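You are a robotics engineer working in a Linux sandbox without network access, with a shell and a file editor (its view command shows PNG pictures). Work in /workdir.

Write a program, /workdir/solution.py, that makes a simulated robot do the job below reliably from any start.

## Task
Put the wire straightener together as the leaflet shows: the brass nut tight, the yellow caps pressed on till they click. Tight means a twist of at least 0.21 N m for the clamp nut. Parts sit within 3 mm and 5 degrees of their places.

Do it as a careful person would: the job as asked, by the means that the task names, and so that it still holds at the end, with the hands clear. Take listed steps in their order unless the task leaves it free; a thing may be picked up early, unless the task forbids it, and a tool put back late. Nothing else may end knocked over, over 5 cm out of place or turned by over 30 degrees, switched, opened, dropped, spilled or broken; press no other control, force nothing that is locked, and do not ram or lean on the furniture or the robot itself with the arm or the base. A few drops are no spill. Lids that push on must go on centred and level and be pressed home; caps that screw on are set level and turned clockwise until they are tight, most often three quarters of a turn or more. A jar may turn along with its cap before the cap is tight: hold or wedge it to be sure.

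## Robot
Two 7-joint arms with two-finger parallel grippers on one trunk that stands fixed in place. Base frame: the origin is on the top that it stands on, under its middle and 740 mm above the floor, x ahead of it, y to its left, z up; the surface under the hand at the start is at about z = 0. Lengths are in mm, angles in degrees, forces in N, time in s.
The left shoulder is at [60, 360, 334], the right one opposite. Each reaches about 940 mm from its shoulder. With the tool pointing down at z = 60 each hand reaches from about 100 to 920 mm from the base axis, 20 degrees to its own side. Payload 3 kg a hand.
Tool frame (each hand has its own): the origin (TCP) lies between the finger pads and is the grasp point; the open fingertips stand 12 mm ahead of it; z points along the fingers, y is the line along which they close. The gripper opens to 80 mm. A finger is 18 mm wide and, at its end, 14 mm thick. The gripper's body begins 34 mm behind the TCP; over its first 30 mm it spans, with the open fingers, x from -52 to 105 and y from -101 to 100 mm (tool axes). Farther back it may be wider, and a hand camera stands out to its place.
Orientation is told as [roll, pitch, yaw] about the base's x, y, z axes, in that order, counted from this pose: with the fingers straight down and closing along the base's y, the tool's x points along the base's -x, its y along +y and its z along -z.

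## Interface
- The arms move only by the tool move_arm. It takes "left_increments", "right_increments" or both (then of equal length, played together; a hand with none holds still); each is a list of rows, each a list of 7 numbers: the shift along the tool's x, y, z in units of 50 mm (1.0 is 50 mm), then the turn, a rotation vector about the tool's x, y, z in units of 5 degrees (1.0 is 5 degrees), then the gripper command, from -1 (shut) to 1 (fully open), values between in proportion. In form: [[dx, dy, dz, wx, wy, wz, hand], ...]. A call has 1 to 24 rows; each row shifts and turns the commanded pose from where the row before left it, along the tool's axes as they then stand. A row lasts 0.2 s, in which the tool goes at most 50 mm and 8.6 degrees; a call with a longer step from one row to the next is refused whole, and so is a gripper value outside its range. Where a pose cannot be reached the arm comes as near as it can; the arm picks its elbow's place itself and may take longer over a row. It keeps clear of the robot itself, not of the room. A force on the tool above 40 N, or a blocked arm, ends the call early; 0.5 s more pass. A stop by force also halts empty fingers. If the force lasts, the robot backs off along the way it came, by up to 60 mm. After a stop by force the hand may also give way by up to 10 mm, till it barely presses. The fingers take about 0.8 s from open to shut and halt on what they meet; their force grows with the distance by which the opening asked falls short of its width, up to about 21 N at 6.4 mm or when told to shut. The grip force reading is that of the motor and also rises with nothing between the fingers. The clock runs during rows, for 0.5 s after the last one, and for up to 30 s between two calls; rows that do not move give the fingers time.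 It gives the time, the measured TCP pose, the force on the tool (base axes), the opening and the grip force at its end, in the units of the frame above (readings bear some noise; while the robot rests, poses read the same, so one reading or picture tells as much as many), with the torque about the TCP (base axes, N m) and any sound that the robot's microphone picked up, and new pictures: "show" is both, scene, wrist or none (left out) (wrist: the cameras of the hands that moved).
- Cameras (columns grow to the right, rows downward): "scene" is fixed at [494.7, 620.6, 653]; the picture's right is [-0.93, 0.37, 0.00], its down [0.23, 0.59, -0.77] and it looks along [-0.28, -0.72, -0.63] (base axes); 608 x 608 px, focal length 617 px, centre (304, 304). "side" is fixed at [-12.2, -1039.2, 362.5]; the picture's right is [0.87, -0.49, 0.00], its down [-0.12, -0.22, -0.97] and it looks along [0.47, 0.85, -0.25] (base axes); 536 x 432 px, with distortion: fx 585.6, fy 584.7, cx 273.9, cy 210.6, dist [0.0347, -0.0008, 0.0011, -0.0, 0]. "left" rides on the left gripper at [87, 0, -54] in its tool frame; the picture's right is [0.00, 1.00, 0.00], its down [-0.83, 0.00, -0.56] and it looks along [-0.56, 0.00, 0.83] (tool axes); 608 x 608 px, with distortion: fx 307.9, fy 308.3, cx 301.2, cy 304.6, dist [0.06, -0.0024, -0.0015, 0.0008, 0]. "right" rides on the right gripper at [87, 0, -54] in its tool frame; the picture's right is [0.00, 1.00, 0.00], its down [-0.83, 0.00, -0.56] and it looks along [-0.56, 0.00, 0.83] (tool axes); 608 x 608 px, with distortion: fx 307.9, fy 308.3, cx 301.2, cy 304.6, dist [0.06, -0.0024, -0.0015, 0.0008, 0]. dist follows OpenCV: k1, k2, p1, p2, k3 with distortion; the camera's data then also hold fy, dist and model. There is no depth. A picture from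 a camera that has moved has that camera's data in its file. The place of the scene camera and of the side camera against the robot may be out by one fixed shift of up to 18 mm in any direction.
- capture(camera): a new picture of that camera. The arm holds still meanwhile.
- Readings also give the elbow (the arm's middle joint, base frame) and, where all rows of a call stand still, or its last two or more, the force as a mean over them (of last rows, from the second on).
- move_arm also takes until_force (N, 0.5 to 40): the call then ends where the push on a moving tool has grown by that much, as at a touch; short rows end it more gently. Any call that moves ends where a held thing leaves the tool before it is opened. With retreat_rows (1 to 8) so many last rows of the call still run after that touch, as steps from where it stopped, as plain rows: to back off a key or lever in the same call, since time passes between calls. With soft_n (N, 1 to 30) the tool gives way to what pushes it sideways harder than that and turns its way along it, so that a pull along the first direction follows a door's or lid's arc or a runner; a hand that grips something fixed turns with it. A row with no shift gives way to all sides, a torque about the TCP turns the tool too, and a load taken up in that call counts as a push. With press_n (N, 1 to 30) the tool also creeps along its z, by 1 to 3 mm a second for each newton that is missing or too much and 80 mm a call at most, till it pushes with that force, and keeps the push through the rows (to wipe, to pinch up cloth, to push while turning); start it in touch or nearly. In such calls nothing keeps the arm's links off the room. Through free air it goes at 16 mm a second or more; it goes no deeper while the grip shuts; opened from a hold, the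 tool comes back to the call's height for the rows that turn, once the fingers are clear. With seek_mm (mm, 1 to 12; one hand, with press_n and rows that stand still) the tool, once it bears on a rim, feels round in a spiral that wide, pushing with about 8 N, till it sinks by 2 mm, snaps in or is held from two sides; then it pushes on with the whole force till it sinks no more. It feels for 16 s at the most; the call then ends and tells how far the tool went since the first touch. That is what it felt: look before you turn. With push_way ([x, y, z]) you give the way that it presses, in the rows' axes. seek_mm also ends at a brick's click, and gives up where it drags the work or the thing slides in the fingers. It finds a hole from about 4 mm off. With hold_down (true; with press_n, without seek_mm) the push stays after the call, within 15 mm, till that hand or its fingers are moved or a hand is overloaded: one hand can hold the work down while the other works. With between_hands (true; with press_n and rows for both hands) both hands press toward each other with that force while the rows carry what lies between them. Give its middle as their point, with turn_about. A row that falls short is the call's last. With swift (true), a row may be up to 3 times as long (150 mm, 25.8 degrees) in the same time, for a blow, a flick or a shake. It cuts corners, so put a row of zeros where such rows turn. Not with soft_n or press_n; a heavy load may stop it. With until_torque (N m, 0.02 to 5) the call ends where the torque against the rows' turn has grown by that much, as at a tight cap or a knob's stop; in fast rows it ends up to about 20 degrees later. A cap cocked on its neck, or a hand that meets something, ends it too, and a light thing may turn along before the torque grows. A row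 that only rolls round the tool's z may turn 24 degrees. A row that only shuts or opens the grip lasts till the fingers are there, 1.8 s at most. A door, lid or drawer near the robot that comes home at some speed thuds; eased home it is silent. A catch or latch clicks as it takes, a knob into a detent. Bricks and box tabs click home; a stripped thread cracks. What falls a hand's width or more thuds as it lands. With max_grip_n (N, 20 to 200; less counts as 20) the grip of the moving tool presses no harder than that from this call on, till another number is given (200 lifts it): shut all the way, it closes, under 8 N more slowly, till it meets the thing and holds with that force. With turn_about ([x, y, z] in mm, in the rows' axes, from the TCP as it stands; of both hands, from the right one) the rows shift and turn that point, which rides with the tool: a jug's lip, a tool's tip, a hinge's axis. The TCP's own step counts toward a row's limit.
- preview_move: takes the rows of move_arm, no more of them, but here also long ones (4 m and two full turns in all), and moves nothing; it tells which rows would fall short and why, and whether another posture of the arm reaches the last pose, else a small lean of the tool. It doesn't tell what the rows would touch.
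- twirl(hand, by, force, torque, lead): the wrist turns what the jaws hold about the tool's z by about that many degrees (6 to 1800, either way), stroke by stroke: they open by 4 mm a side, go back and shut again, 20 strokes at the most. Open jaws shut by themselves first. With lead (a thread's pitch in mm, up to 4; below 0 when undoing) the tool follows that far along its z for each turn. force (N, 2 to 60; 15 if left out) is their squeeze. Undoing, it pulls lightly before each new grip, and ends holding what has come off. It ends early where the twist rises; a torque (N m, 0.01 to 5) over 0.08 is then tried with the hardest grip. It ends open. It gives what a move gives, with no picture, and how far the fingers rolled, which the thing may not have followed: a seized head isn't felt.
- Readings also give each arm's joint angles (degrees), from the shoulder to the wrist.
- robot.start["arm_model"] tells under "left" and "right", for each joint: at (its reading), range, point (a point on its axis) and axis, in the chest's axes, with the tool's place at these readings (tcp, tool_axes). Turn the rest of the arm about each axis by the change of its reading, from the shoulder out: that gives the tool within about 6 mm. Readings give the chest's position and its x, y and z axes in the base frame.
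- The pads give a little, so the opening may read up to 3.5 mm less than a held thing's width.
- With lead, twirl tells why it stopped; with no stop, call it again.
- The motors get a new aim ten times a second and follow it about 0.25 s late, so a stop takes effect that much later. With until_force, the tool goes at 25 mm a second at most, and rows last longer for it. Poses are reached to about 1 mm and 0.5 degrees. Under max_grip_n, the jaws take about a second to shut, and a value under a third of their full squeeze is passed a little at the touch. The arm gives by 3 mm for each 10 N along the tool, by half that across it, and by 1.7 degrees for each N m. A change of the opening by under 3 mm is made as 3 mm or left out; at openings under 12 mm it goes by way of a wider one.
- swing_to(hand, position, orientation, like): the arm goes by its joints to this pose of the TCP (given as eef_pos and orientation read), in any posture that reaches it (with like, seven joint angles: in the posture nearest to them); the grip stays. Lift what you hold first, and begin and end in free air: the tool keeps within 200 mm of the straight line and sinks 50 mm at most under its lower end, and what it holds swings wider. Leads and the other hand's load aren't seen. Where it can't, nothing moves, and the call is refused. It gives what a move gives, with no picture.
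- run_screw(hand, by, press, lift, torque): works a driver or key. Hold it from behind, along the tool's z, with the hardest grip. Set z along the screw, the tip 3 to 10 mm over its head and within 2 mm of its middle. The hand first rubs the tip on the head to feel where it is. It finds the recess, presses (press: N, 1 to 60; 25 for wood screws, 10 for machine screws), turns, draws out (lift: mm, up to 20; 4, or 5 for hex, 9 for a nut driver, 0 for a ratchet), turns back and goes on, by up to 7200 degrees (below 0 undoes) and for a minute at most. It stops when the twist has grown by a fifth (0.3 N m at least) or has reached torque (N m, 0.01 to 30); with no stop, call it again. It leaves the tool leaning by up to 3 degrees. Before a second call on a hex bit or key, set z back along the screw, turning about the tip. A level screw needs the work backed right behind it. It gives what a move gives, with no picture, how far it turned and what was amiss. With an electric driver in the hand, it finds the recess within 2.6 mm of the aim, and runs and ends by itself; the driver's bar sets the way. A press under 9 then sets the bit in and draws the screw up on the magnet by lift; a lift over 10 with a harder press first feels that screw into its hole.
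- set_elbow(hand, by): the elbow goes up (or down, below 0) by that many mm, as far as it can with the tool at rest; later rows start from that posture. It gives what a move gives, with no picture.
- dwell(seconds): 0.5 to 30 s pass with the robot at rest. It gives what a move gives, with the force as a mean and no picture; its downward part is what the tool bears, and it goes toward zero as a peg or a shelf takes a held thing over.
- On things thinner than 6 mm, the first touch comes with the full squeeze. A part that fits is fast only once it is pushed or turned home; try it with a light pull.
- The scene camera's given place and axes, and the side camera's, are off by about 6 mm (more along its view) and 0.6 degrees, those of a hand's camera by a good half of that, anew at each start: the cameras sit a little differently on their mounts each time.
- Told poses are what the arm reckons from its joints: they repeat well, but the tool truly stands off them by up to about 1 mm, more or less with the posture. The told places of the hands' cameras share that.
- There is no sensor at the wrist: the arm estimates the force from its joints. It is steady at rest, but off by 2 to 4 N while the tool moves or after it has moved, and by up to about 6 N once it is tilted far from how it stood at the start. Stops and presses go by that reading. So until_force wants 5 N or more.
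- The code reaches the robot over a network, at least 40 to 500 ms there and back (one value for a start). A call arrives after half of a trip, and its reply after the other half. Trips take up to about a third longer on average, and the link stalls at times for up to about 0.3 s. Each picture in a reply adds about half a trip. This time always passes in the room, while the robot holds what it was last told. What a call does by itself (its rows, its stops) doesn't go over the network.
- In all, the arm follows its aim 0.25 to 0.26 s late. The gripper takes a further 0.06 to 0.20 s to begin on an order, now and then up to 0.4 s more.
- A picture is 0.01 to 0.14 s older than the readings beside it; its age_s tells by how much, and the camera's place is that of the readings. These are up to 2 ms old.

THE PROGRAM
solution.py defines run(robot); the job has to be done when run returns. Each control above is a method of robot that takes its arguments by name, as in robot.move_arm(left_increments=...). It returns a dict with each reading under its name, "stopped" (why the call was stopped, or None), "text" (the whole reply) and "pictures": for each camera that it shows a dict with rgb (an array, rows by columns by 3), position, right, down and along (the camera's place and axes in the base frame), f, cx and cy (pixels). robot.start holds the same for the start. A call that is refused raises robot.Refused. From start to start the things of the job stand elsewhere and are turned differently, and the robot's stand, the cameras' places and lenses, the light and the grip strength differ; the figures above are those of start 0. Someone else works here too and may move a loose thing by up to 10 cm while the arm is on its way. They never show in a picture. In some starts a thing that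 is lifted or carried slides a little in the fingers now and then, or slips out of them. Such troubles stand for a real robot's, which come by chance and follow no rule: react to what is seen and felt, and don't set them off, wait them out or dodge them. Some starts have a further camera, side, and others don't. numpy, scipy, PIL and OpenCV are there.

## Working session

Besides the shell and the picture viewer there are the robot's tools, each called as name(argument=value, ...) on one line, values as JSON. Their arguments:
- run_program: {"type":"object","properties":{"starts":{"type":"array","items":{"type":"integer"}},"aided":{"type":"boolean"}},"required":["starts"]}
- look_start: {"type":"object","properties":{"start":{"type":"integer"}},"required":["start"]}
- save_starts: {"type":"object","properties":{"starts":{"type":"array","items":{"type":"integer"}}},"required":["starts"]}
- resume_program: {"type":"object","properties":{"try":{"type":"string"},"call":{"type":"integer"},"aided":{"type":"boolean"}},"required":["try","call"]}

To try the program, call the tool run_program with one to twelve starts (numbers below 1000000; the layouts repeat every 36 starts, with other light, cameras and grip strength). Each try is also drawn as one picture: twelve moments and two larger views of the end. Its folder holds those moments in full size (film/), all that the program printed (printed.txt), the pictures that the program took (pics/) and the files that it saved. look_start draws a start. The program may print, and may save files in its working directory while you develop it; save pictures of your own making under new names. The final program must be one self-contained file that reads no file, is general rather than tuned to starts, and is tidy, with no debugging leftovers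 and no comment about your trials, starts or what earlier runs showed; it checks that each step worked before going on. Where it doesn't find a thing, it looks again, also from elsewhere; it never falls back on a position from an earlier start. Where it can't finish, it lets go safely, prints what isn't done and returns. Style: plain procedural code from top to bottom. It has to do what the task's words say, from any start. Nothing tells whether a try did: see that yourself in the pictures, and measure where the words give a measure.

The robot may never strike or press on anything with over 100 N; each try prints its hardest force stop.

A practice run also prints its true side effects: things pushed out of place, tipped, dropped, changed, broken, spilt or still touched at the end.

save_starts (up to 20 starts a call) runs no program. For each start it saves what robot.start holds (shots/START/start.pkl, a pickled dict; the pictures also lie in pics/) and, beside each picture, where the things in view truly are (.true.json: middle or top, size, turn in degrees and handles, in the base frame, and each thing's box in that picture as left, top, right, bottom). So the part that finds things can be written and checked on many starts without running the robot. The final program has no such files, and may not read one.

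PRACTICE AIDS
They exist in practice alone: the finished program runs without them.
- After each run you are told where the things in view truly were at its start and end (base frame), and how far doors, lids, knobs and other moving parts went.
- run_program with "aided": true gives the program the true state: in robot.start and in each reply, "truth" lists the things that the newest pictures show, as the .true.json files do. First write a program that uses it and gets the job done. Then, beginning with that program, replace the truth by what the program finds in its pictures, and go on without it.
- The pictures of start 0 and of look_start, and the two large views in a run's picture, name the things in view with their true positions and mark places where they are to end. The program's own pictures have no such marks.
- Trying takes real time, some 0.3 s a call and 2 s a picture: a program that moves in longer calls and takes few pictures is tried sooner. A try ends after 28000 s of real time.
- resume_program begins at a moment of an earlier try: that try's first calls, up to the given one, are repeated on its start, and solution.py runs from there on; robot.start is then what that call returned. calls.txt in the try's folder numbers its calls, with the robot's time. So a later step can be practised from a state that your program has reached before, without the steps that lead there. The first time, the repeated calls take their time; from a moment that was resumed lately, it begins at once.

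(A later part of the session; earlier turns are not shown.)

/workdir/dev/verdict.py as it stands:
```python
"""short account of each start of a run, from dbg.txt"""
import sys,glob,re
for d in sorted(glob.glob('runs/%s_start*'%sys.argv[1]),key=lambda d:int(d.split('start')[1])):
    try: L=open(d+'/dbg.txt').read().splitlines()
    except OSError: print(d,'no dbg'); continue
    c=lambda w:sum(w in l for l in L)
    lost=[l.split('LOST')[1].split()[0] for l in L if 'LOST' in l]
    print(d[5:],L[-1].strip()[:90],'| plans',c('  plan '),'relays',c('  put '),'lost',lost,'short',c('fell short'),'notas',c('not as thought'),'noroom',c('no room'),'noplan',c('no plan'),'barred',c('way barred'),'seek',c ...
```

run_program(starts=[24,25,26,27,28,29,30,31,32,33,34,35])

```text
start 24: the program ran to its end; ended at 1477 s after 698 calls; force stops 0; side effects: none; picture: runs/029_start24/film.png
truly, at the start (base frame, mm): roller slide middle [475.0, -381.0, 19.0], turned -118.0 degrees; grooved roller middle [199.0, -33.0, 8.0], turned -11.0 degrees; grooved roller middle [554.0, 234.0, 8.0], turned -104.0 degrees; grooved roller middle [421.0, 155.0, 8.0], turned -157.0 degrees; grooved roller middle [401.0, 298.0, 8.0], turned 144.0 degrees; grooved roller middle [287.0, 207.0, 8.0], turned 131.0 degrees; wire guide middle [243.0, 345.0, 17.0], turned -148.0 degrees; wire guide middle [444.0, -122.0, 17.0], turned 43.0 degrees; clamp nut middle [263.0, -444.0, 18.0], turned 39.0 degrees; stud cap middle [355.0, -402.0, 8.0], turned 94.0 degrees; stud cap middle [391.0, -320.0, 8.0], turned 93.0 degrees; stud cap middle [215.0, -237.0, 8.0], turned 66.0 degrees; stud cap middle [474.0, -60.0, 8.0], turned 137.0 degrees; stud cap middle [368.0, -252.0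, 8.0], turned 129.0 degrees; leaflet middle [630.0, -38.0, 133.0], turned -88.0 degrees; leaflet middle [921.0, -50.0, 133.0], turned 90.0 degrees
truly, at the end (base frame, mm): roller slide middle [344.0, -50.0, 35.0], turned -90.0 degrees; grooved roller middle [291.0, -114.0, 36.0], turned -101.0 degrees; grooved roller middle [291.0, -50.0, 36.0], turned -46.0 degrees; grooved roller middle [397.0, 117.0, 15.0], turned 95.0 degrees; grooved roller middle [291.0, 14.0, 36.0], turned -157.0 degrees; grooved roller middle [327.0, -82.0, 36.0], turned 56.0 degrees; wire guide middle [243.0, 345.0, 17.0], turned -148.0 degrees; wire guide middle [444.0, -122.0, 17.0], turned 43.0 degrees; clamp nut middle [360.0, -50.0, 46.0], turned 161.0 degrees; stud cap middle [355.0, -402.0, 8.0], turned 94.0 degrees; stud cap middle [391.0, -320.0, 8.0], turned 93.0 degrees; stud cap middle [215.0, -237.0, 8.0], turned 66.0 degrees; stud cap middle [474.0, -60.0, 8.0], turned 137.0 degrees; stud cap middle [363.0, -254.0, 8.0], turned 133.0 degrees
 698  1476 Not done: the roller could not be fitted; 8 parts are not in place. real 1321 s, cpu 157 s

start 25: the program ran to its end; ended at 781 s after 447 calls; force stops 0; side effects: none; picture: runs/029_start25/film.png
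truly, at the start (base frame, mm): roller slide middle [449.0, -298.0, 19.0], turned -73.0 degrees; grooved roller middle [223.0, -88.0, 8.0], turned 55.0 degrees; grooved roller middle [346.0, 163.0, 8.0], turned 179.0 degrees; grooved roller middle [141.0, -26.0, 8.0], turned -37.0 degrees; grooved roller middle [483.0, 39.0, 8.0], turned -54.0 degrees; grooved roller middle [258.0, 194.0, 8.0], turned 63.0 degrees; wire guide middle [217.0, 68.0, 17.0], turned 32.0 degrees; wire guide middle [294.0, 351.0, 17.0], turned -140.0 degrees; clamp nut middle [208.0, -222.0, 18.0], turned -7.0 degrees; stud cap middle [422.0, 28.0, 8.0], turned -43.0 degrees; stud cap middle [279.0, -271.0, 8.0], turned 132.0 degrees; stud cap middle [157.0, -200.0, 8.0], turned -128.0 degrees; stud cap middle [295.0, -211.0, 8.0], turned -118.0 degrees; stud cap middle [430.0, -48.0, 8.0], turned -56.0 degrees; leaflet middle [631.0, 16.0, 133.0], turned -89.0 degrees
truly, at the end (base frame, mm): roller slide middle [344.0, -50.0, 35.0], turned -90.0 degrees; grooved roller middle [291.0, -50.0, 36.0], turned 55.0 degrees; grooved roller middle [327.0, -82.0, 36.0], turned 118.0 degrees; grooved roller middle [291.0, 14.0, 36.0], turned -37.0 degrees; grooved roller middle [291.0, -114.0, 36.0], turned -159.0 degrees; grooved roller middle [327.0, -18.0, 36.0], turned -12.0 degrees; wire guide middle [309.0, -168.0, 33.0], turned 89.0 degrees; wire guide middle [309.0, 68.0, 33.0], turned -90.0 degrees; clamp nut middle [360.0, -50.0, 46.0], turned 59.0 degrees; stud cap middle [291.0, 14.0, 52.0], turned -102.0 degrees; stud cap middle [291.0, -114.0, 52.0], turned 149.0 degrees; stud cap middle [327.0, -82.0, 52.0], turned -126.0 degrees; stud cap middle [327.0, -18.0, 52.0], turned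 -89.0 degrees; stud cap middle [291.0, -50.0, 52.0], turned -71.0 degrees
 447   781 The wire straightener is assembled. real 881 s, cpu 88 s

start 26: the program ran to its end; ended at 945 s after 475 calls; force stops 1, the hardest at 40 N; side effects: none; picture: runs/029_start26/film.png
truly, at the start (base frame, mm): roller slide middle [287.0, -527.0, 19.0], turned -14.0 degrees; grooved roller middle [200.0, 14.0, 8.0], turned -11.0 degrees; grooved roller middle [299.0, 208.0, 8.0], turned -10.0 degrees; grooved roller middle [244.0, 267.0, 8.0], turned 3.0 degrees; grooved roller middle [119.0, 186.0, 8.0], turned 98.0 degrees; grooved roller middle [370.0, 228.0, 8.0], turned -84.0 degrees; wire guide middle [376.0, 117.0, 17.0], turned -125.0 degrees; wire guide middle [103.0, -50.0, 17.0], turned -79.0 degrees; clamp nut middle [190.0, -161.0, 18.0], turned -100.0 degrees; stud cap middle [356.0, -218.0, 8.0], turned 43.0 degrees; stud cap middle [463.0, 23.0, 8.0], turned 162.0 degrees; stud cap middle [294.0, -246.0, 8.0], turned 165.0 degrees; stud cap middle [444.0, -169.0, 8.0], turned -27.0 degrees; stud cap middle [334.0, -334.0, 8.0], turned -37.0 degrees; leaflet middle [643.0, -115.0, 133.0], turned -91.0 degrees
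truly, at the end (base frame, mm): roller slide middle [344.0, -50.0, 35.0], turned -90.0 degrees; grooved roller middle [291.0, -114.0, 36.0], turned -71.0 degrees; grooved roller middle [291.0, 14.0, 36.0], turned 52.0 degrees; grooved roller middle [327.0, -82.0, 36.0], turned -102.0 degrees; grooved roller middle [327.0, -17.0, 36.0], turned 157.0 degrees; grooved roller middle [291.0, -50.0, 36.0], turned -129.0 degrees; wire guide middle [309.0, -168.0, 33.0], turned -90.0 degrees; wire guide middle [309.0, 68.0, 33.0], turned 90.0 degrees; clamp nut middle [360.0, -50.0, 46.0], turned -113.0 degrees; stud cap middle [327.0, -18.0, 52.0], turned 74.0 degrees; stud cap middle [327.0, -82.0, 52.0], turned 102.0 degrees; stud cap middle [291.0, -50.0, 52.0], turned -180.0 degrees; stud cap middle [291.0, -114.0, 52.0], turned -26.0 degrees; stud cap middle [291.0, 14.0, 52.0], turned -22.0 degrees
 474   945 The wire straightener is assembled. real 1091 s, cpu 106 s

start 27: the program ran to its end; ended at 868 s after 432 calls; force stops 1, the hardest at 40 N; side effects: none; picture: runs/029_start27/film.png
truly, at the start (base frame, mm): roller slide middle [357.0, -263.0, 19.0], turned -153.0 degrees; grooved roller middle [294.0, 441.0, 8.0], turned -70.0 degrees; grooved roller middle [532.0, 204.0, 8.0], turned 49.0 degrees; grooved roller middle [316.0, 247.0, 8.0], turned 18.0 degrees; grooved roller middle [457.0, 20.0, 8.0], turned 165.0 degrees; grooved roller middle [329.0, 318.0, 8.0], turned -123.0 degrees; wire guide middle [343.0, 141.0, 17.0], turned -131.0 degrees; wire guide middle [154.0, 51.0, 17.0], turned 3.0 degrees; clamp nut middle [452.0, -171.0, 18.0], turned -57.0 degrees; stud cap middle [244.0, -259.0, 8.0], turned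 157.0 degrees; stud cap middle [182.0, -101.0, 8.0], turned -66.0 degrees; stud cap middle [439.0, -78.0, 8.0], turned 61.0 degrees; stud cap middle [142.0, -186.0, 8.0], turned 120.0 degrees; stud cap middle [235.0, -351.0, 8.0], turned 86.0 degrees; leaflet middle [630.0, -72.0, 133.0], turned -91.0 degrees
truly, at the end (base frame, mm): roller slide middle [344.0, -50.0, 35.0], turned -90.0 degrees; grooved roller middle [327.0, -19.0, 36.0], turned -84.0 degrees; grooved roller middle [291.0, -114.0, 36.0], turned -57.0 degrees; grooved roller middle [291.0, 14.0, 36.0], turned 77.0 degrees; grooved roller middle [291.0, -50.0, 36.0], turned 179.0 degrees; grooved roller middle [327.0, -82.0, 36.0], turned 162.0 degrees; wire guide middle [309.0, -168.0, 33.0], turned -90.0 degrees; wire guide middle [309.0, 68.0, 33.0], turned -90.0 degrees; clamp nut middle [360.0, -50.0, 46.0], turned -81.0 degrees; stud cap middle [291.0, 14.0, 52.0], turned -159.0 degrees; stud cap middle [291.0, -50.0, 52.0], turned -82.0 degrees; stud cap middle [291.0, -114.0, 52.0], turned 45.0 degrees; stud cap middle [327.0, -82.0, 52.0], turned 102.0 degrees; stud cap middle [327.0, -18.0, 52.0], turned 176.0 degrees
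 431   867 The wire straightener is assembled. real 968 s, cpu 76 s

start 28: the program ran to its end; ended at 900 s after 508 calls; force stops 0; side effects: none; picture: runs/029_start28/film.png
truly, at the start (base frame, mm): roller slide middle [439.0, -42.0, 19.0], turned 58.0 degrees; grooved roller middle [174.0, -11.0, 8.0], turned 41.0 degrees; grooved roller middle [360.0, 255.0, 8.0], turned -69.0 degrees; grooved roller middle [260.0, 362.0, 8.0], turned 131.0 degrees; grooved roller middle [171.0, 94.0, 8.0], turned 177.0 degrees; grooved roller middle [218.0, 177.0, 8.0], turned -110.0 degrees; wire guide middle [433.0, 70.0, 17.0], turned -112.0 degrees; wire guide middle [508.0, 243.0, 17.0], turned -162.0 degrees; clamp nut middle [199.0, -365.0, 18.0], turned 75.0 degrees; stud cap middle [580.0, -437.0, 8.0], turned 146.0 degrees; stud cap middle [201.0, -91.0, 8.0], turned -43.0 degrees; stud cap middle [253.0, -483.0, 8.0], turned 129.0 degrees; stud cap middle [307.0, -276.0, 8.0], turned 27.0 degrees; stud cap middle [379.0, -259.0, 8.0], turned 146.0 degrees; leaflet middle [623.0, -63.0, 133.0], turned -93.0 degrees
truly, at the end (base frame, mm): roller slide middle [344.0, -50.0, 35.0], turned -90.0 degrees; grooved roller middle [291.0, -114.0, 36.0], turned -20.0 degrees; grooved roller middle [291.0, 14.0, 36.0], turned -9.0 degrees; grooved roller middle [327.0, -19.0, 36.0], turned 83.0 degrees; grooved roller middle [328.0, -82.0, 36.0], turned 101.0 degrees; grooved roller middle [291.0, -50.0, 36.0], turned -171.0 degrees; wire guide middle [309.0, 68.0, 33.0], turned -90.0 degrees; wire guide middle [309.0, -168.0, 33.0], turned 89.0 degrees; clamp nut middle [360.0, -50.0, 46.0], turned -142.0 degrees; stud cap middle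 [327.0, -82.0, 52.0], turned -154.0 degrees; stud cap middle [291.0, 14.0, 52.0], turned -72.0 degrees; stud cap middle [327.0, -18.0, 52.0], turned -109.0 degrees; stud cap middle [291.0, -50.0, 52.0], turned 41.0 degrees; stud cap middle [291.0, -114.0, 52.0], turned 149.0 degrees
 508   900 The wire straightener is assembled. real 1052 s, cpu 100 s

start 29: the program ran to its end; ended at 959 s after 531 calls; force stops 0; side effects: none; picture: runs/029_start29/film.png
truly, at the start (base frame, mm): roller slide middle [270.0, -24.0, 19.0], turned 153.0 degrees; grooved roller middle [212.0, 489.0, 8.0], turned 9.0 degrees; grooved roller middle [311.0, 471.0, 8.0], turned 122.0 degrees; grooved roller middle [92.0, 569.0, 8.0], turned 104.0 degrees; grooved roller middle [406.0, 318.0, 8.0], turned 15.0 degrees; grooved roller middle [198.0, 367.0, 8.0], turned -177.0 degrees; wire guide middle [307.0, 534.0, 17.0], turned -129.0 degrees; wire guide middle [260.0, 430.0, 17.0], turned -2.0 degrees; clamp nut middle [103.0, 67.0, 18.0], turned -170.0 degrees; stud cap middle [445.0, -34.0, 8.0], turned 150.0 degrees; stud cap middle [393.0, 167.0, 8.0], turned -172.0 degrees; stud cap middle [167.0, 72.0, 8.0], turned 20.0 degrees; stud cap middle [380.0, -145.0, 8.0], turned 176.0 degrees; stud cap middle [404.0, -195.0, 8.0], turned 127.0 degrees; leaflet middle [583.0, 211.0, 133.0], turned -88.0 degrees; leaflet middle [871.0, 200.0, 133.0], turned 90.0 degrees
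truly, at the end (base frame, mm): roller slide middle [294.0, 200.0, 35.0], turned -90.0 degrees; grooved roller middle [277.0, 168.0, 36.0], turned -17.0 degrees; grooved roller middle [241.0, 200.0, 36.0], turned 47.0 degrees; grooved roller middle [241.0, 264.0, 36.0], turned 104.0 degrees; grooved roller middle [241.0, 136.0, 36.0], turned 30.0 degrees; grooved roller middle [277.0, 232.0, 36.0], turned -162.0 degrees; wire guide middle [259.0, 82.0, 33.0], turned 90.0 degrees; wire guide middle [259.0, 318.0, 33.0], turned 90.0 degrees; clamp nut middle [310.0, 200.0, 46.0], turned -15.0 degrees; stud cap middle [241.0, 136.0, 52.0], turned 179.0 degrees; stud cap middle [241.0, 200.0, 52.0], turned -128.0 degrees; stud cap middle [277.0, 232.0, 52.0], turned 63.0 degrees; stud cap middle [241.0, 264.0, 52.0], turned -154.0 degrees; stud cap middle [277.0, 168.0, 52.0], turned 158.0 degrees
 531   959 The wire straightener is assembled. real 1105 s, cpu 101 s

start 30: the program ran to its end; ended at 906 s after 510 calls; force stops 0; side effects: none; picture: runs/029_start30/film.png
truly, at the start (base frame, mm): roller slide middle [136.0, -184.0, 19.0], turned -128.0 degrees; grooved roller middle [252.0, 200.0, 8.0], turned 45.0 degrees; grooved roller middle [158.0, 162.0, 8.0], turned 163.0 degrees; grooved roller middle [408.0, 109.0, 8.0], turned 105.0 degrees; grooved roller middle [350.0, 220.0, 8.0], turned 135.0 degrees; grooved roller middle [311.0, 304.0, 8.0], turned 164.0 degrees; wire guide middle [366.0, -331.0, 17.0], turned 54.0 degrees; wire guide middle [186.0, -90.0, 17.0], turned 124.0 degrees; clamp nut middle [438.0, -178.0, 18.0], turned 4.0 degrees; stud cap middle [439.0, -74.0, 8.0], turned -58.0 degrees; stud cap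 middle [313.0, -393.0, 8.0], turned 56.0 degrees; stud cap middle [279.0, -263.0, 8.0], turned -150.0 degrees; stud cap middle [253.0, -347.0, 8.0], turned -12.0 degrees; stud cap middle [374.0, -112.0, 8.0], turned 172.0 degrees; leaflet middle [594.0, -57.0, 133.0], turned -90.0 degrees
truly, at the end (base frame, mm): roller slide middle [294.0, -100.0, 35.0], turned -90.0 degrees; grooved roller middle [241.0, -36.0, 36.0], turned 91.0 degrees; grooved roller middle [277.0, -132.0, 36.0], turned 87.0 degrees; grooved roller middle [241.0, -164.0, 36.0], turned 62.0 degrees; grooved roller middle [241.0, -100.0, 36.0], turned 150.0 degrees; grooved roller middle [277.0, -68.0, 36.0], turned 89.0 degrees; wire guide middle [259.0, -218.0, 33.0], turned 89.0 degrees; wire guide middle [259.0, 18.0, 33.0], turned -90.0 degrees; clamp nut middle [310.0, -100.0, 46.0], turned -53.0 degrees; stud cap middle [241.0, -100.0, 52.0], turned -103.0 degrees; stud cap middle [241.0, -164.0, 52.0], turned 56.0 degrees; stud cap middle [277.0, -68.0, 52.0], turned -120.0 degrees; stud cap middle [277.0, -132.0, 52.0], turned 48.0 degrees; stud cap middle [241.0, -36.0, 52.0], turned 143.0 degrees
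 508   906 The wire straightener is assembled. real 1008 s, cpu 110 s

start 31: the program ran to its end; ended at 960 s after 524 calls; force stops 1, the hardest at 40 N; side effects: none; picture: runs/029_start31/film.png
truly, at the start (base frame, mm): roller slide middle [191.0, -83.0, 19.0], turned -41.0 degrees; grooved roller middle [574.0, 375.0, 8.0], turned 155.0 degrees; grooved roller middle [372.0, 273.0, 8.0], turned -35.0 degrees; grooved roller middle [466.0, 151.0, 8.0], turned -112.0 degrees; grooved roller middle [186.0, 90.0, 8.0], turned 83.0 degrees; grooved roller middle [314.0, 413.0, 8.0], turned 16.0 degrees; wire guide middle [124.0, 128.0, 17.0], turned -156.0 degrees; wire guide middle [370.0, 346.0, 17.0], turned -136.0 degrees; clamp nut middle [452.0, -340.0, 18.0], turned 169.0 degrees; stud cap middle [448.0, 82.0, 8.0], turned -164.0 degrees; stud cap middle [447.0, -267.0, 8.0], turned 13.0 degrees; stud cap middle [383.0, -220.0, 8.0], turned -118.0 degrees; stud cap middle [472.0, -13.0, 8.0], turned 163.0 degrees; stud cap middle [181.0, -256.0, 8.0], turned -60.0 degrees; leaflet middle [645.0, -11.0, 133.0], turned -90.0 degrees
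truly, at the end (base frame, mm): roller slide middle [344.0, 50.0, 35.0], turned -90.0 degrees; grooved roller middle [327.0, 18.0, 36.0], turned 154.0 degrees; grooved roller middle [291.0, -14.0, 36.0], turned -35.0 degrees; grooved roller middle [291.0, 50.0, 36.0], turned -141.0 degrees; grooved roller middle [291.0, 114.0, 36.0], turned 174.0 degrees; grooved roller middle [327.0, 82.0, 36.0], turned 9.0 degrees; wire guide middle [309.0, 168.0, 33.0], turned 89.0 degrees; wire guide middle [309.0, -68.0, 33.0], turned -90.0 degrees; clamp nut middle [360.0, 50.0, 46.0], turned -124.0 degrees; stud cap middle [327.0, 18.0, 52.0], turned -164.0 degrees; stud cap middle [291.0, 50.0, 52.0], turned 13.0 degrees; stud cap middle [291.0, -14.0, 52.0], turned -118.0 degrees; stud cap middle [291.0, 114.0, 52.0], turned -167.0 degrees; stud cap middle [327.0, 82.0, 52.0], turned 33.0 degrees
 523   960 The wire straightener is assembled. real 1091 s, cpu 89 s

start 32: the program ran to its end; ended at 1157 s after 561 calls; force stops 3, the hardest at 40 N; side effects: none; picture: runs/029_start32/film.png
truly, at the start (base frame, mm): roller slide middle [295.0, -357.0, 19.0], turned -37.0 degrees; grooved roller middle [367.0, -29.0, 8.0], turned 100.0 degrees; grooved roller middle [226.0, 145.0, 8.0], turned 35.0 degrees; grooved roller middle [384.0, 337.0, 8.0], turned -25.0 degrees; grooved roller middle [116.0, 240.0, 8.0], turned -179.0 degrees; grooved roller middle [336.0, 65.0, 8.0], turned 48.0 degrees; wire guide middle [348.0, 228.0, 17.0], turned 59.0 degrees; wire guide middle [301.0, -4.0, 17.0], turned 57.0 degrees; clamp nut middle [314.0, -188.0, 18.0], turned -4.0 degrees; stud cap middle [337.0, -106.0, 8.0], turned 45.0 degrees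; stud cap middle [287.0, -446.0, 8.0], turned 109.0 degrees; stud cap middle [43.0, -206.0, 8.0], turned 113.0 degrees; stud cap middle [264.0, -213.0, 8.0], turned 67.0 degrees; stud cap middle [278.0, -513.0, 8.0], turned 17.0 degrees; leaflet middle [530.0, -100.0, 133.0], turned -91.0 degrees; leaflet middle [821.0, -50.0, 133.0], turned 90.0 degrees
truly, at the end (base frame, mm): roller slide middle [244.0, -50.0, 35.0], turned -90.0 degrees; grooved roller middle [191.0, -114.0, 36.0], turned 10.0 degrees; grooved roller middle [191.0, 14.0, 36.0], turned 79.0 degrees; grooved roller middle [227.0, -82.0, 36.0], turned -84.0 degrees; grooved roller middle [227.0, -19.0, 36.0], turned 106.0 degrees; grooved roller middle [191.0, -50.0, 36.0], turned 78.0 degrees; wire guide middle [209.0, 68.0, 33.0], turned 90.0 degrees; wire guide middle [209.0, -168.0, 33.0], turned 90.0 degrees; clamp nut middle [260.0, -50.0, 46.0], turned -58.0 degrees; stud cap middle [191.0, -114.0, 52.0], turned 46.0 degrees; stud cap middle [227.0, -82.0, 52.0], turned -176.0 degrees; stud cap middle [227.0, -18.0, 52.0], turned -7.0 degrees; stud cap middle [191.0, -50.0, 52.0], turned 82.0 degrees; stud cap middle [191.0, 14.0, 52.0], turned 122.0 degrees
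 560  1157 The wire straightener is assembled. real 1188 s, cpu 98 s

start 33: the program ran to its end; ended at 1013 s after 534 calls; force stops 1, the hardest at 40 N; side effects: none; picture: runs/029_start33/film.png
truly, at the start (base frame, mm): roller slide middle [466.0, -143.0, 19.0], turned 101.0 degrees; grooved roller middle [270.0, 344.0, 8.0], turned -37.0 degrees; grooved roller middle [317.0, 416.0, 8.0], turned -132.0 degrees; grooved roller middle [480.0, 210.0, 8.0], turned -75.0 degrees; grooved roller middle [221.0, 10.0, 8.0], turned 90.0 degrees; grooved roller middle [463.0, 32.0, 8.0], turned 156.0 degrees; wire guide middle [337.0, 218.0, 17.0], turned -88.0 degrees; wire guide middle [383.0, 513.0, 17.0], turned -125.0 degrees; clamp nut middle [502.0, -298.0, 18.0], turned -178.0 degrees; stud cap middle [344.0, -240.0, 8.0], turned 144.0 degrees; stud cap middle [306.0, -152.0, 8.0], turned 50.0 degrees; stud cap middle [509.0, -348.0, 8.0], turned 23.0 degrees; stud cap middle [198.0, -147.0, 8.0], turned -10.0 degrees; stud cap middle [151.0, -166.0, 8.0], turned -35.0 degrees; leaflet middle [635.0, 53.0, 133.0], turned -91.0 degrees
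truly, at the end (base frame, mm): roller slide middle [344.0, 50.0, 35.0], turned -90.0 degrees; grooved roller middle [326.0, 18.0, 36.0], turned -81.0 degrees; grooved roller middle [327.0, 82.0, 36.0], turned 47.0 degrees; grooved roller middle [291.0, -14.0, 36.0], turned 179.0 degrees; grooved roller middle [291.0, 114.0, 36.0], turned -66.0 degrees; grooved roller middle [291.0, 50.0, 36.0], turned -175.0 degrees; wire guide middle [309.0, 168.0, 33.0], turned -90.0 degrees; wire guide middle [309.0, -68.0, 33.0], turned 90.0 degrees; clamp nut middle [360.0, 50.0, 46.0], turned 70.0 degrees; stud cap middle [291.0, 50.0, 52.0], turned 145.0 degrees; stud cap middle [291.0, -14.0, 52.0], turned 50.0 degrees; stud cap middle [291.0, 114.0, 52.0], turned 83.0 degrees; stud cap middle [327.0, 18.0, 52.0], turned 6.0 degrees; stud cap middle [327.0, 82.0, 52.0], turned -5.0 degrees
 534  1013 The wire straightener is assembled. real 1142 s, cpu 111 s

start 34: the program ran to its end; ended at 976 s after 490 calls; force stops 0; side effects: none; picture: runs/029_start34/film.png
truly, at the start (base frame, mm): roller slide middle [418.0, -159.0, 19.0], turned -92.0 degrees; grooved roller middle [109.0, 149.0, 8.0], turned 37.0 degrees; grooved roller middle [248.0, 156.0, 8.0], turned -163.0 degrees; grooved roller middle [433.0, 79.0, 8.0], turned -115.0 degrees; grooved roller middle [446.0, 269.0, 8.0], turned -112.0 degrees; grooved roller middle [353.0, 391.0, 8.0], turned 98.0 degrees; wire guide middle [242.0, 276.0, 17.0], turned 101.0 degrees; wire guide middle [296.0, 209.0, 17.0], turned -74.0 degrees; clamp nut middle [329.0, -270.0, 18.0], turned -77.0 degrees; stud cap middle [435.0, -396.0, 8.0], turned -147.0 degrees; stud cap middle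 [473.0, -452.0, 8.0], turned -7.0 degrees; stud cap middle [467.0, -344.0, 8.0], turned 42.0 degrees; stud cap middle [503.0, -257.0, 8.0], turned 136.0 degrees; stud cap middle [371.0, -462.0, 8.0], turned -45.0 degrees; leaflet middle [608.0, 58.0, 133.0], turned -89.0 degrees
truly, at the end (base frame, mm): roller slide middle [344.0, -50.0, 35.0], turned -90.0 degrees; grooved roller middle [327.0, -82.0, 36.0], turned -53.0 degrees; grooved roller middle [291.0, 14.0, 36.0], turned 124.0 degrees; grooved roller middle [291.0, -114.0, 36.0], turned 157.0 degrees; grooved roller middle [291.0, -50.0, 36.0], turned 68.0 degrees; grooved roller middle [327.0, -18.0, 36.0], turned 99.0 degrees; wire guide middle [309.0, 68.0, 33.0], turned 90.0 degrees; wire guide middle [309.0, -168.0, 33.0], turned -90.0 degrees; clamp nut middle [360.0, -50.0, 46.0], turned -101.0 degrees; stud cap middle [327.0, -82.0, 52.0], turned -102.0 degrees; stud cap middle [291.0, -50.0, 53.0], turned 69.0 degrees; stud cap middle [291.0, 14.0, 52.0], turned 103.0 degrees; stud cap middle [291.0, -114.0, 52.0], turned 132.0 degrees; stud cap middle [327.0, -18.0, 52.0], turned 59.0 degrees
 489   975 The wire straightener is assembled. real 1060 s, cpu 90 s

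start 35: the program ran to its end; ended at 911 s after 463 calls; force stops 2, the hardest at 40 N; side effects: none; picture: runs/029_start35/film.png
truly, at the start (base frame, mm): roller slide middle [328.0, -285.0, 19.0], turned -153.0 degrees; grooved roller middle [301.0, 391.0, 8.0], turned 13.0 degrees; grooved roller middle [126.0, 116.0, 8.0], turned 155.0 degrees; grooved roller middle [478.0, 453.0, 8.0], turned 91.0 degrees; grooved roller middle [168.0, 37.0, 8.0], turned 32.0 degrees; grooved roller middle [396.0, 343.0, 8.0], turned 118.0 degrees; wire guide middle [430.0, 196.0, 17.0], turned -121.0 degrees; wire guide middle [463.0, -8.0, 17.0], turned -9.0 degrees; clamp nut middle [466.0, -179.0, 18.0], turned 96.0 degrees; stud cap middle [297.0, -150.0, 8.0], turned 141.0 degrees; stud cap middle [209.0, -136.0, 8.0], turned -114.0 degrees; stud cap middle [108.0, -225.0, 8.0], turned 138.0 degrees; stud cap middle [78.0, -144.0, 8.0], turned 127.0 degrees; stud cap middle [389.0, -189.0, 8.0], turned 80.0 degrees; leaflet middle [617.0, 46.0, 133.0], turned -90.0 degrees
truly, at the end (base frame, mm): roller slide middle [344.0, 50.0, 35.0], turned -90.0 degrees; grooved roller middle [327.0, 18.0, 36.0], turned -62.0 degrees; grooved roller middle [327.0, 82.0, 36.0], turned 80.0 degrees; grooved roller middle [291.0, -14.0, 36.0], turned -42.0 degrees; grooved roller middle [291.0, 114.0, 36.0], turned 77.0 degrees; grooved roller middle [291.0, 50.0, 36.0], turned 74.0 degrees; wire guide middle [309.0, 168.0, 33.0], turned -90.0 degrees; wire guide middle [309.0, -68.0, 33.0], turned -90.0 degrees; clamp nut middle [360.0, 50.0, 46.0], turned 45.0 degrees; stud cap middle [291.0, 114.0, 52.0], turned 156.0 degrees; stud cap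 middle [291.0, 50.0, 52.0], turned -100.0 degrees; stud cap middle [327.0, 81.0, 52.0], turned 107.0 degrees; stud cap middle [327.0, 17.0, 52.0], turned 125.0 degrees; stud cap middle [291.0, -14.0, 52.0], turned 109.0 degrees
 462   911 The wire straightener is assembled. real 977 s, cpu 83 s
```

```bash
cd /workdir && export OMP_NUM_THREADS=1; python3 dev/verdict.py 029 | cut -c1-220; grep -E "plan|found|LOST|not as|short|no room|looked round \{'|  put|grip|relocate" runs/029_start24/dbg.txt | sed -n '18,75p' | cut -c1-110; echo; grep -A16 "plan cap" runs/029_start34/dbg.txt | grep -E "plan|rest|seek|!|pressed|pushed|seen|in hand" | cut -c1-140
```

```text
029_start24 698  1476 Not done: the roller could not be fitted; 8 parts are not in place. | plans 23 relays 0 lost ['slide', 'roller', 'roller'] short 0 notas 14 noroom 0 noplan 0 barred 0 seek 1 pushed 0
029_start25 447   781 The wire straightener is assembled. | plans 15 relays 0 lost [] short 0 notas 1 noroom 0 noplan 0 barred 0 seek 2 pushed 0
029_start26 474   945 The wire straightener is assembled. | plans 16 relays 1 lost [] short 0 notas 1 noroom 0 noplan 0 barred 0 seek 1 pushed 0
029_start27 431   867 The wire straightener is assembled. | plans 14 relays 0 lost [] short 0 notas 0 noroom 0 noplan 0 barred 0 seek 0 pushed 1
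029_start28 508   900 The wire straightener is assembled. | plans 17 relays 2 lost [] short 0 notas 1 noroom 0 noplan 0 barred 0 seek 2 pushed 0
029_start29 531   959 The wire straightener is assembled. | plans 16 relays 1 lost [] short 0 notas 1 noroom 0 noplan 0 barred 0 seek 1 pushed 0
029_start30 508   906 The wire straightener is assembled. | plans 17 relays 1 lost [] short 0 notas 2 noroom 0 noplan 0 barred 0 seek 0 pushed 0
029_start31 523   960 The wire straightener is assembled. | plans 16 relays 1 lost ['roller'] short 0 notas 0 noroom 0 noplan 0 barred 0 seek 4 pushed 0
029_start32 560  1157 The wire straightener is assembled. | plans 16 relays 2 lost [] short 0 notas 0 noroom 0 noplan 0 barred 0 seek 1 pushed 3
029_start33 534  1013 The wire straightener is assembled. | plans 18 relays 0 lost ['roller', 'roller', 'roller'] short 0 notas 1 noroom 0 noplan 0 barred 0 seek 2 pushed 0
029_start34 489   975 The wire straightener is assembled. | plans 17 relays 0 lost [] short 0 notas 3 noroom 0 noplan 0 barred 0 seek 0 pushed 3
029_start35 462   911 The wire straightener is assembled. | plans 15 relays 1 lost [] short 0 notas 0 noroom 0 noplan 0 barred 0 seek 1 pushed 1
 190   527     grip 39.4 43.8
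 191   528   LOST roller [422. 154.  91.] 1.2
 206   553     found roller (0, 0) [554. 234.   0.] 0 0.89
 216   572     found roller (0, 90) [402. 125.   0.] -111 0.58
 216   572   plan roller (0, 0) left 20 [201. -33.] lean 0 w 40 
 224   588     relocate roller (0, 0) 0.97 [-1.5 -0.  -0.2  0. ]
 226   593     relocate roller (0, 0) 0.96 [ 0.4 -0.2 -0.1  0. ]
 228   598     grip 39.4 44.0
 243   621   plan roller (0, 0) left 21 [554. 234.] lean 0 w 40 
 248   632     relocate roller (0, 0) 0.94 [ 0.2 -0.3 -0.2  0. ]
 250   636     relocate roller (0, 0) 0.97 [0.4 0.2 0.4 0. ]
 252   642     grip 39.1 44.1
 253   644   LOST roller [554. 235.  92.] 16.7
 265   662     found roller (0, 0) [563. 249.   0.] 0 0.9
 265   662   plan roller (0, 0) left 26 [563. 249.] lean 0 w 40 
 268   668     relocate roller (0, 0) 1.0 [-0.2  0.6 -0.2  0. ]
 270   672     relocate roller (0, 0) 0.95 [ 0.3 -0.6  0.2  0. ]
 272   677     grip 39.1 43.8
 288   702   plan roller (0, 0) right 23 [401. 298.] lean 0 w 40 
 297   720     relocate roller (0, 0) 0.97 [-0.3  0.4  0.   0. ]
 299   725     relocate roller (0, 0) 0.93 [ 0.5  0.2 -0.5  0. ]
 301   730     grip 39.1 44.5
 315   752   plan roller (0, 0) right 42 [287. 207.] lean 0 w 40 
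 319   760     relocate roller (0, 0) 0.95 [-0.2  0.7  0.   0. ]
 321   764     relocate roller (0, 0) 0.88 [ 0.7  0.5 -0.6  0. ]
 323   769     grip 39.4 43.4
 336   789   plan roller (0, 90) right 191 [394. 110.] lean 32 w 40 [326. 160.]
 346   809     relocate roller (0, 90) 0.72 [ 2.5 -0.7  0.1  2.5]
 348   814     relocate roller (0, 90) 0.16 [-6.  -0.1  0.2  0.5]
 348   814     not as thought roller (0, 90)
 364   842     found roller (0, 90) [401. 124.   0.] -112 0.74
 364   842   plan roller (0, 90) right 187 [401. 124.] lean 0 w 40 [440.   0.]
 366   848     relocate roller (0, 90) 0.5 [-1.1  0.3  0.  -5.6]
 368   852     relocate roller (0, 90) 0.2 [-3.5  1.7  0.1 -1.5]
 368   852     not as thought roller (0, 90)
 378   868     found roller (0, 90) [402. 125.   0.] -112 0.52
 378   868   plan roller (0, 90) right 180 [402. 125.] lean 0 w 40 [440.   0.]
 385   884     relocate roller (0, 90) 0.07 [-2.6 -4.3 -0.   0.8]
 385   884     not as thought roller (0, 90)
 422   950     found roller (0, 90) [402. 125.   0.] -111 0.71
 422   950   plan roller (0, 90) right 209 [402. 125.] lean 0 w 40 [440.   0.]
 424   956     relocate roller (0, 90) 0.47 [ 0.5 -0.2  0.  -5.3]
 426   961     relocate roller (0, 90) 0.23 [-4.   1.6  0.1 -1.7]
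 426   961     not as thought roller (0, 90)
 436   977     found roller (0, 90) [402. 125.   0.] -112 0.48
 436   977   plan roller (0, 90) right 232 [402. 125.] lean 0 w 40 [440.   0.]
 438   982     relocate roller (0, 90) 0.52 [-0.3  0.3  0.1 -5.1]
 440   987     relocate roller (0, 90) 0.17 [-3.   0.9  0.  -1.1]
 440   987     not as thought roller (0, 90)
 450  1003     found roller (0, 90) [402. 126.   0.] -112 0.5
 450  1003   plan roller (0, 90) left 203 [402. 126.] lean 0 w 40 [440.   0.]
 460  1025     relocate roller (0, 90) 0.48 [ 0.4  1.2 -0.  -4.1]
 462  1029     relocate roller (0, 90) 0.14 [ 1.2  0.1 -0.1 -0.6]
 462  1029     not as thought roller (0, 90)
 473  1049     found roller (0, 90) [401. 125.   0.] -110 0.62
 473  1049   plan roller (0, 90) left 228 [401. 125.] lean 0 w 40 [440.   0.]
 481  1065     relocate roller (0, 90) 0.15 [ 5.2 -3.   0.1  0.9]
 481  1065     not as thought roller (0, 90)

 299   676   plan cap (0, 0) left 19 [ 502. -256.] lean 0 w 22 
 313   699     in hand 0.88 [-0.   0.4 -0.7 -0.  -0.  -0. ] 21.2
 318   706     rest [ 0.6 -0.2 -2.6] [-1.7, 2.7, 6.6]
 319   709       !  ['heard: snap']
 319   709     pressed [-8.3, 9.4, 30.4]
 323   712     seen cap 1.0 [-0.3  0.2  0.2]
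 323   712   plan cap (0, 0) right 33 [ 474. -452.] lean 0 w 22 
 341   743     in hand 1.0 [ 0.   0.4  0.4 -0.  -0.  -0. ] 21.2
 346   750     rest [-0.3 -0.3 -0.9] [-0.7, -1.4, 8.1]
 347   752     pressed [-4.4, -5.5, 30.6]
 351   756     seen cap 1.0 [-0.  -0.3  1.4]
 354   762       ! stopped in row 8 (right hand): the force on the tool changed by as much as was asked; the commanded pose now l ['heard: s
 355   764     pushed cap 30 1.2 [-7.2, -8.2, 29.9]
 361   773       ! stopped in row 8 (right hand): the force on the tool changed by as much as was asked; the commanded pose now l []
 362   775     pushed cap 15 1.3 [-3.3, -3.0, 14.4]
 365   779   plan cap (0, 0) right 19 [ 467. -344.] lean 0 w 22 
 377   800     in hand 0.88 [ 0.   0.5  0.9 -0.   0.   0. ] 21.2
 382   807     rest [ 0.2  0.1 -0.8] [-3.9, -0.9, 9.9]
 383   809     pressed [-7.7, -4.8, 29.9]
 387   815     seen cap 1.0 [-0.  -0.3  1.2]
 390   820       ! stopped in row 8 (right hand): the force on the tool changed by as much as was asked; the commanded pose now l []
 391   822       !  ['heard: snap']
 391   822     pushed cap 30 0.5 [-5.9, -10.3, 31.4]
 394   826   plan cap (0, 0) right 30 [ 434. -396.] lean 0 w 22 
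 406   845     in hand 0.64 [ 2.8  0.4 -1.2 -0.  -7.5 -0. ] 21.2
 411   853     rest [ 1.2  0.  -3.2] [-3.4, -2.9, 7.4]
 412   856       !  ['heard: snap']
 412   856     pressed [-6.3, -6.8, 30.3]
 416   860     seen cap 1.0 [-0.4 -0.   0.1]
 416   860   plan cap (0, 0) right 56 [ 371. -462.] lean 0 w 22 
 429   882     in hand 0.86 [ 0.   0.5  0.3 -0.  -0.  -0. ] 21.2
 434   890     rest [ 0.2 -0.5 -1.6] [-3.3, -3.7, 9.6]
 435   892       !  ['heard: snap']
 435   892     pressed [-7.2, -8.5, 29.0]
 439   896     seen cap 1.0 [-0.1 -0.2  0.3]
 439   896   plan guide (0, 0) right 79 [296. 210.] lean 0 w 16 
 456   925     in hand 0.96 [-0.   0.5  0.7 -0.   0.  -0. ] 15.5
```

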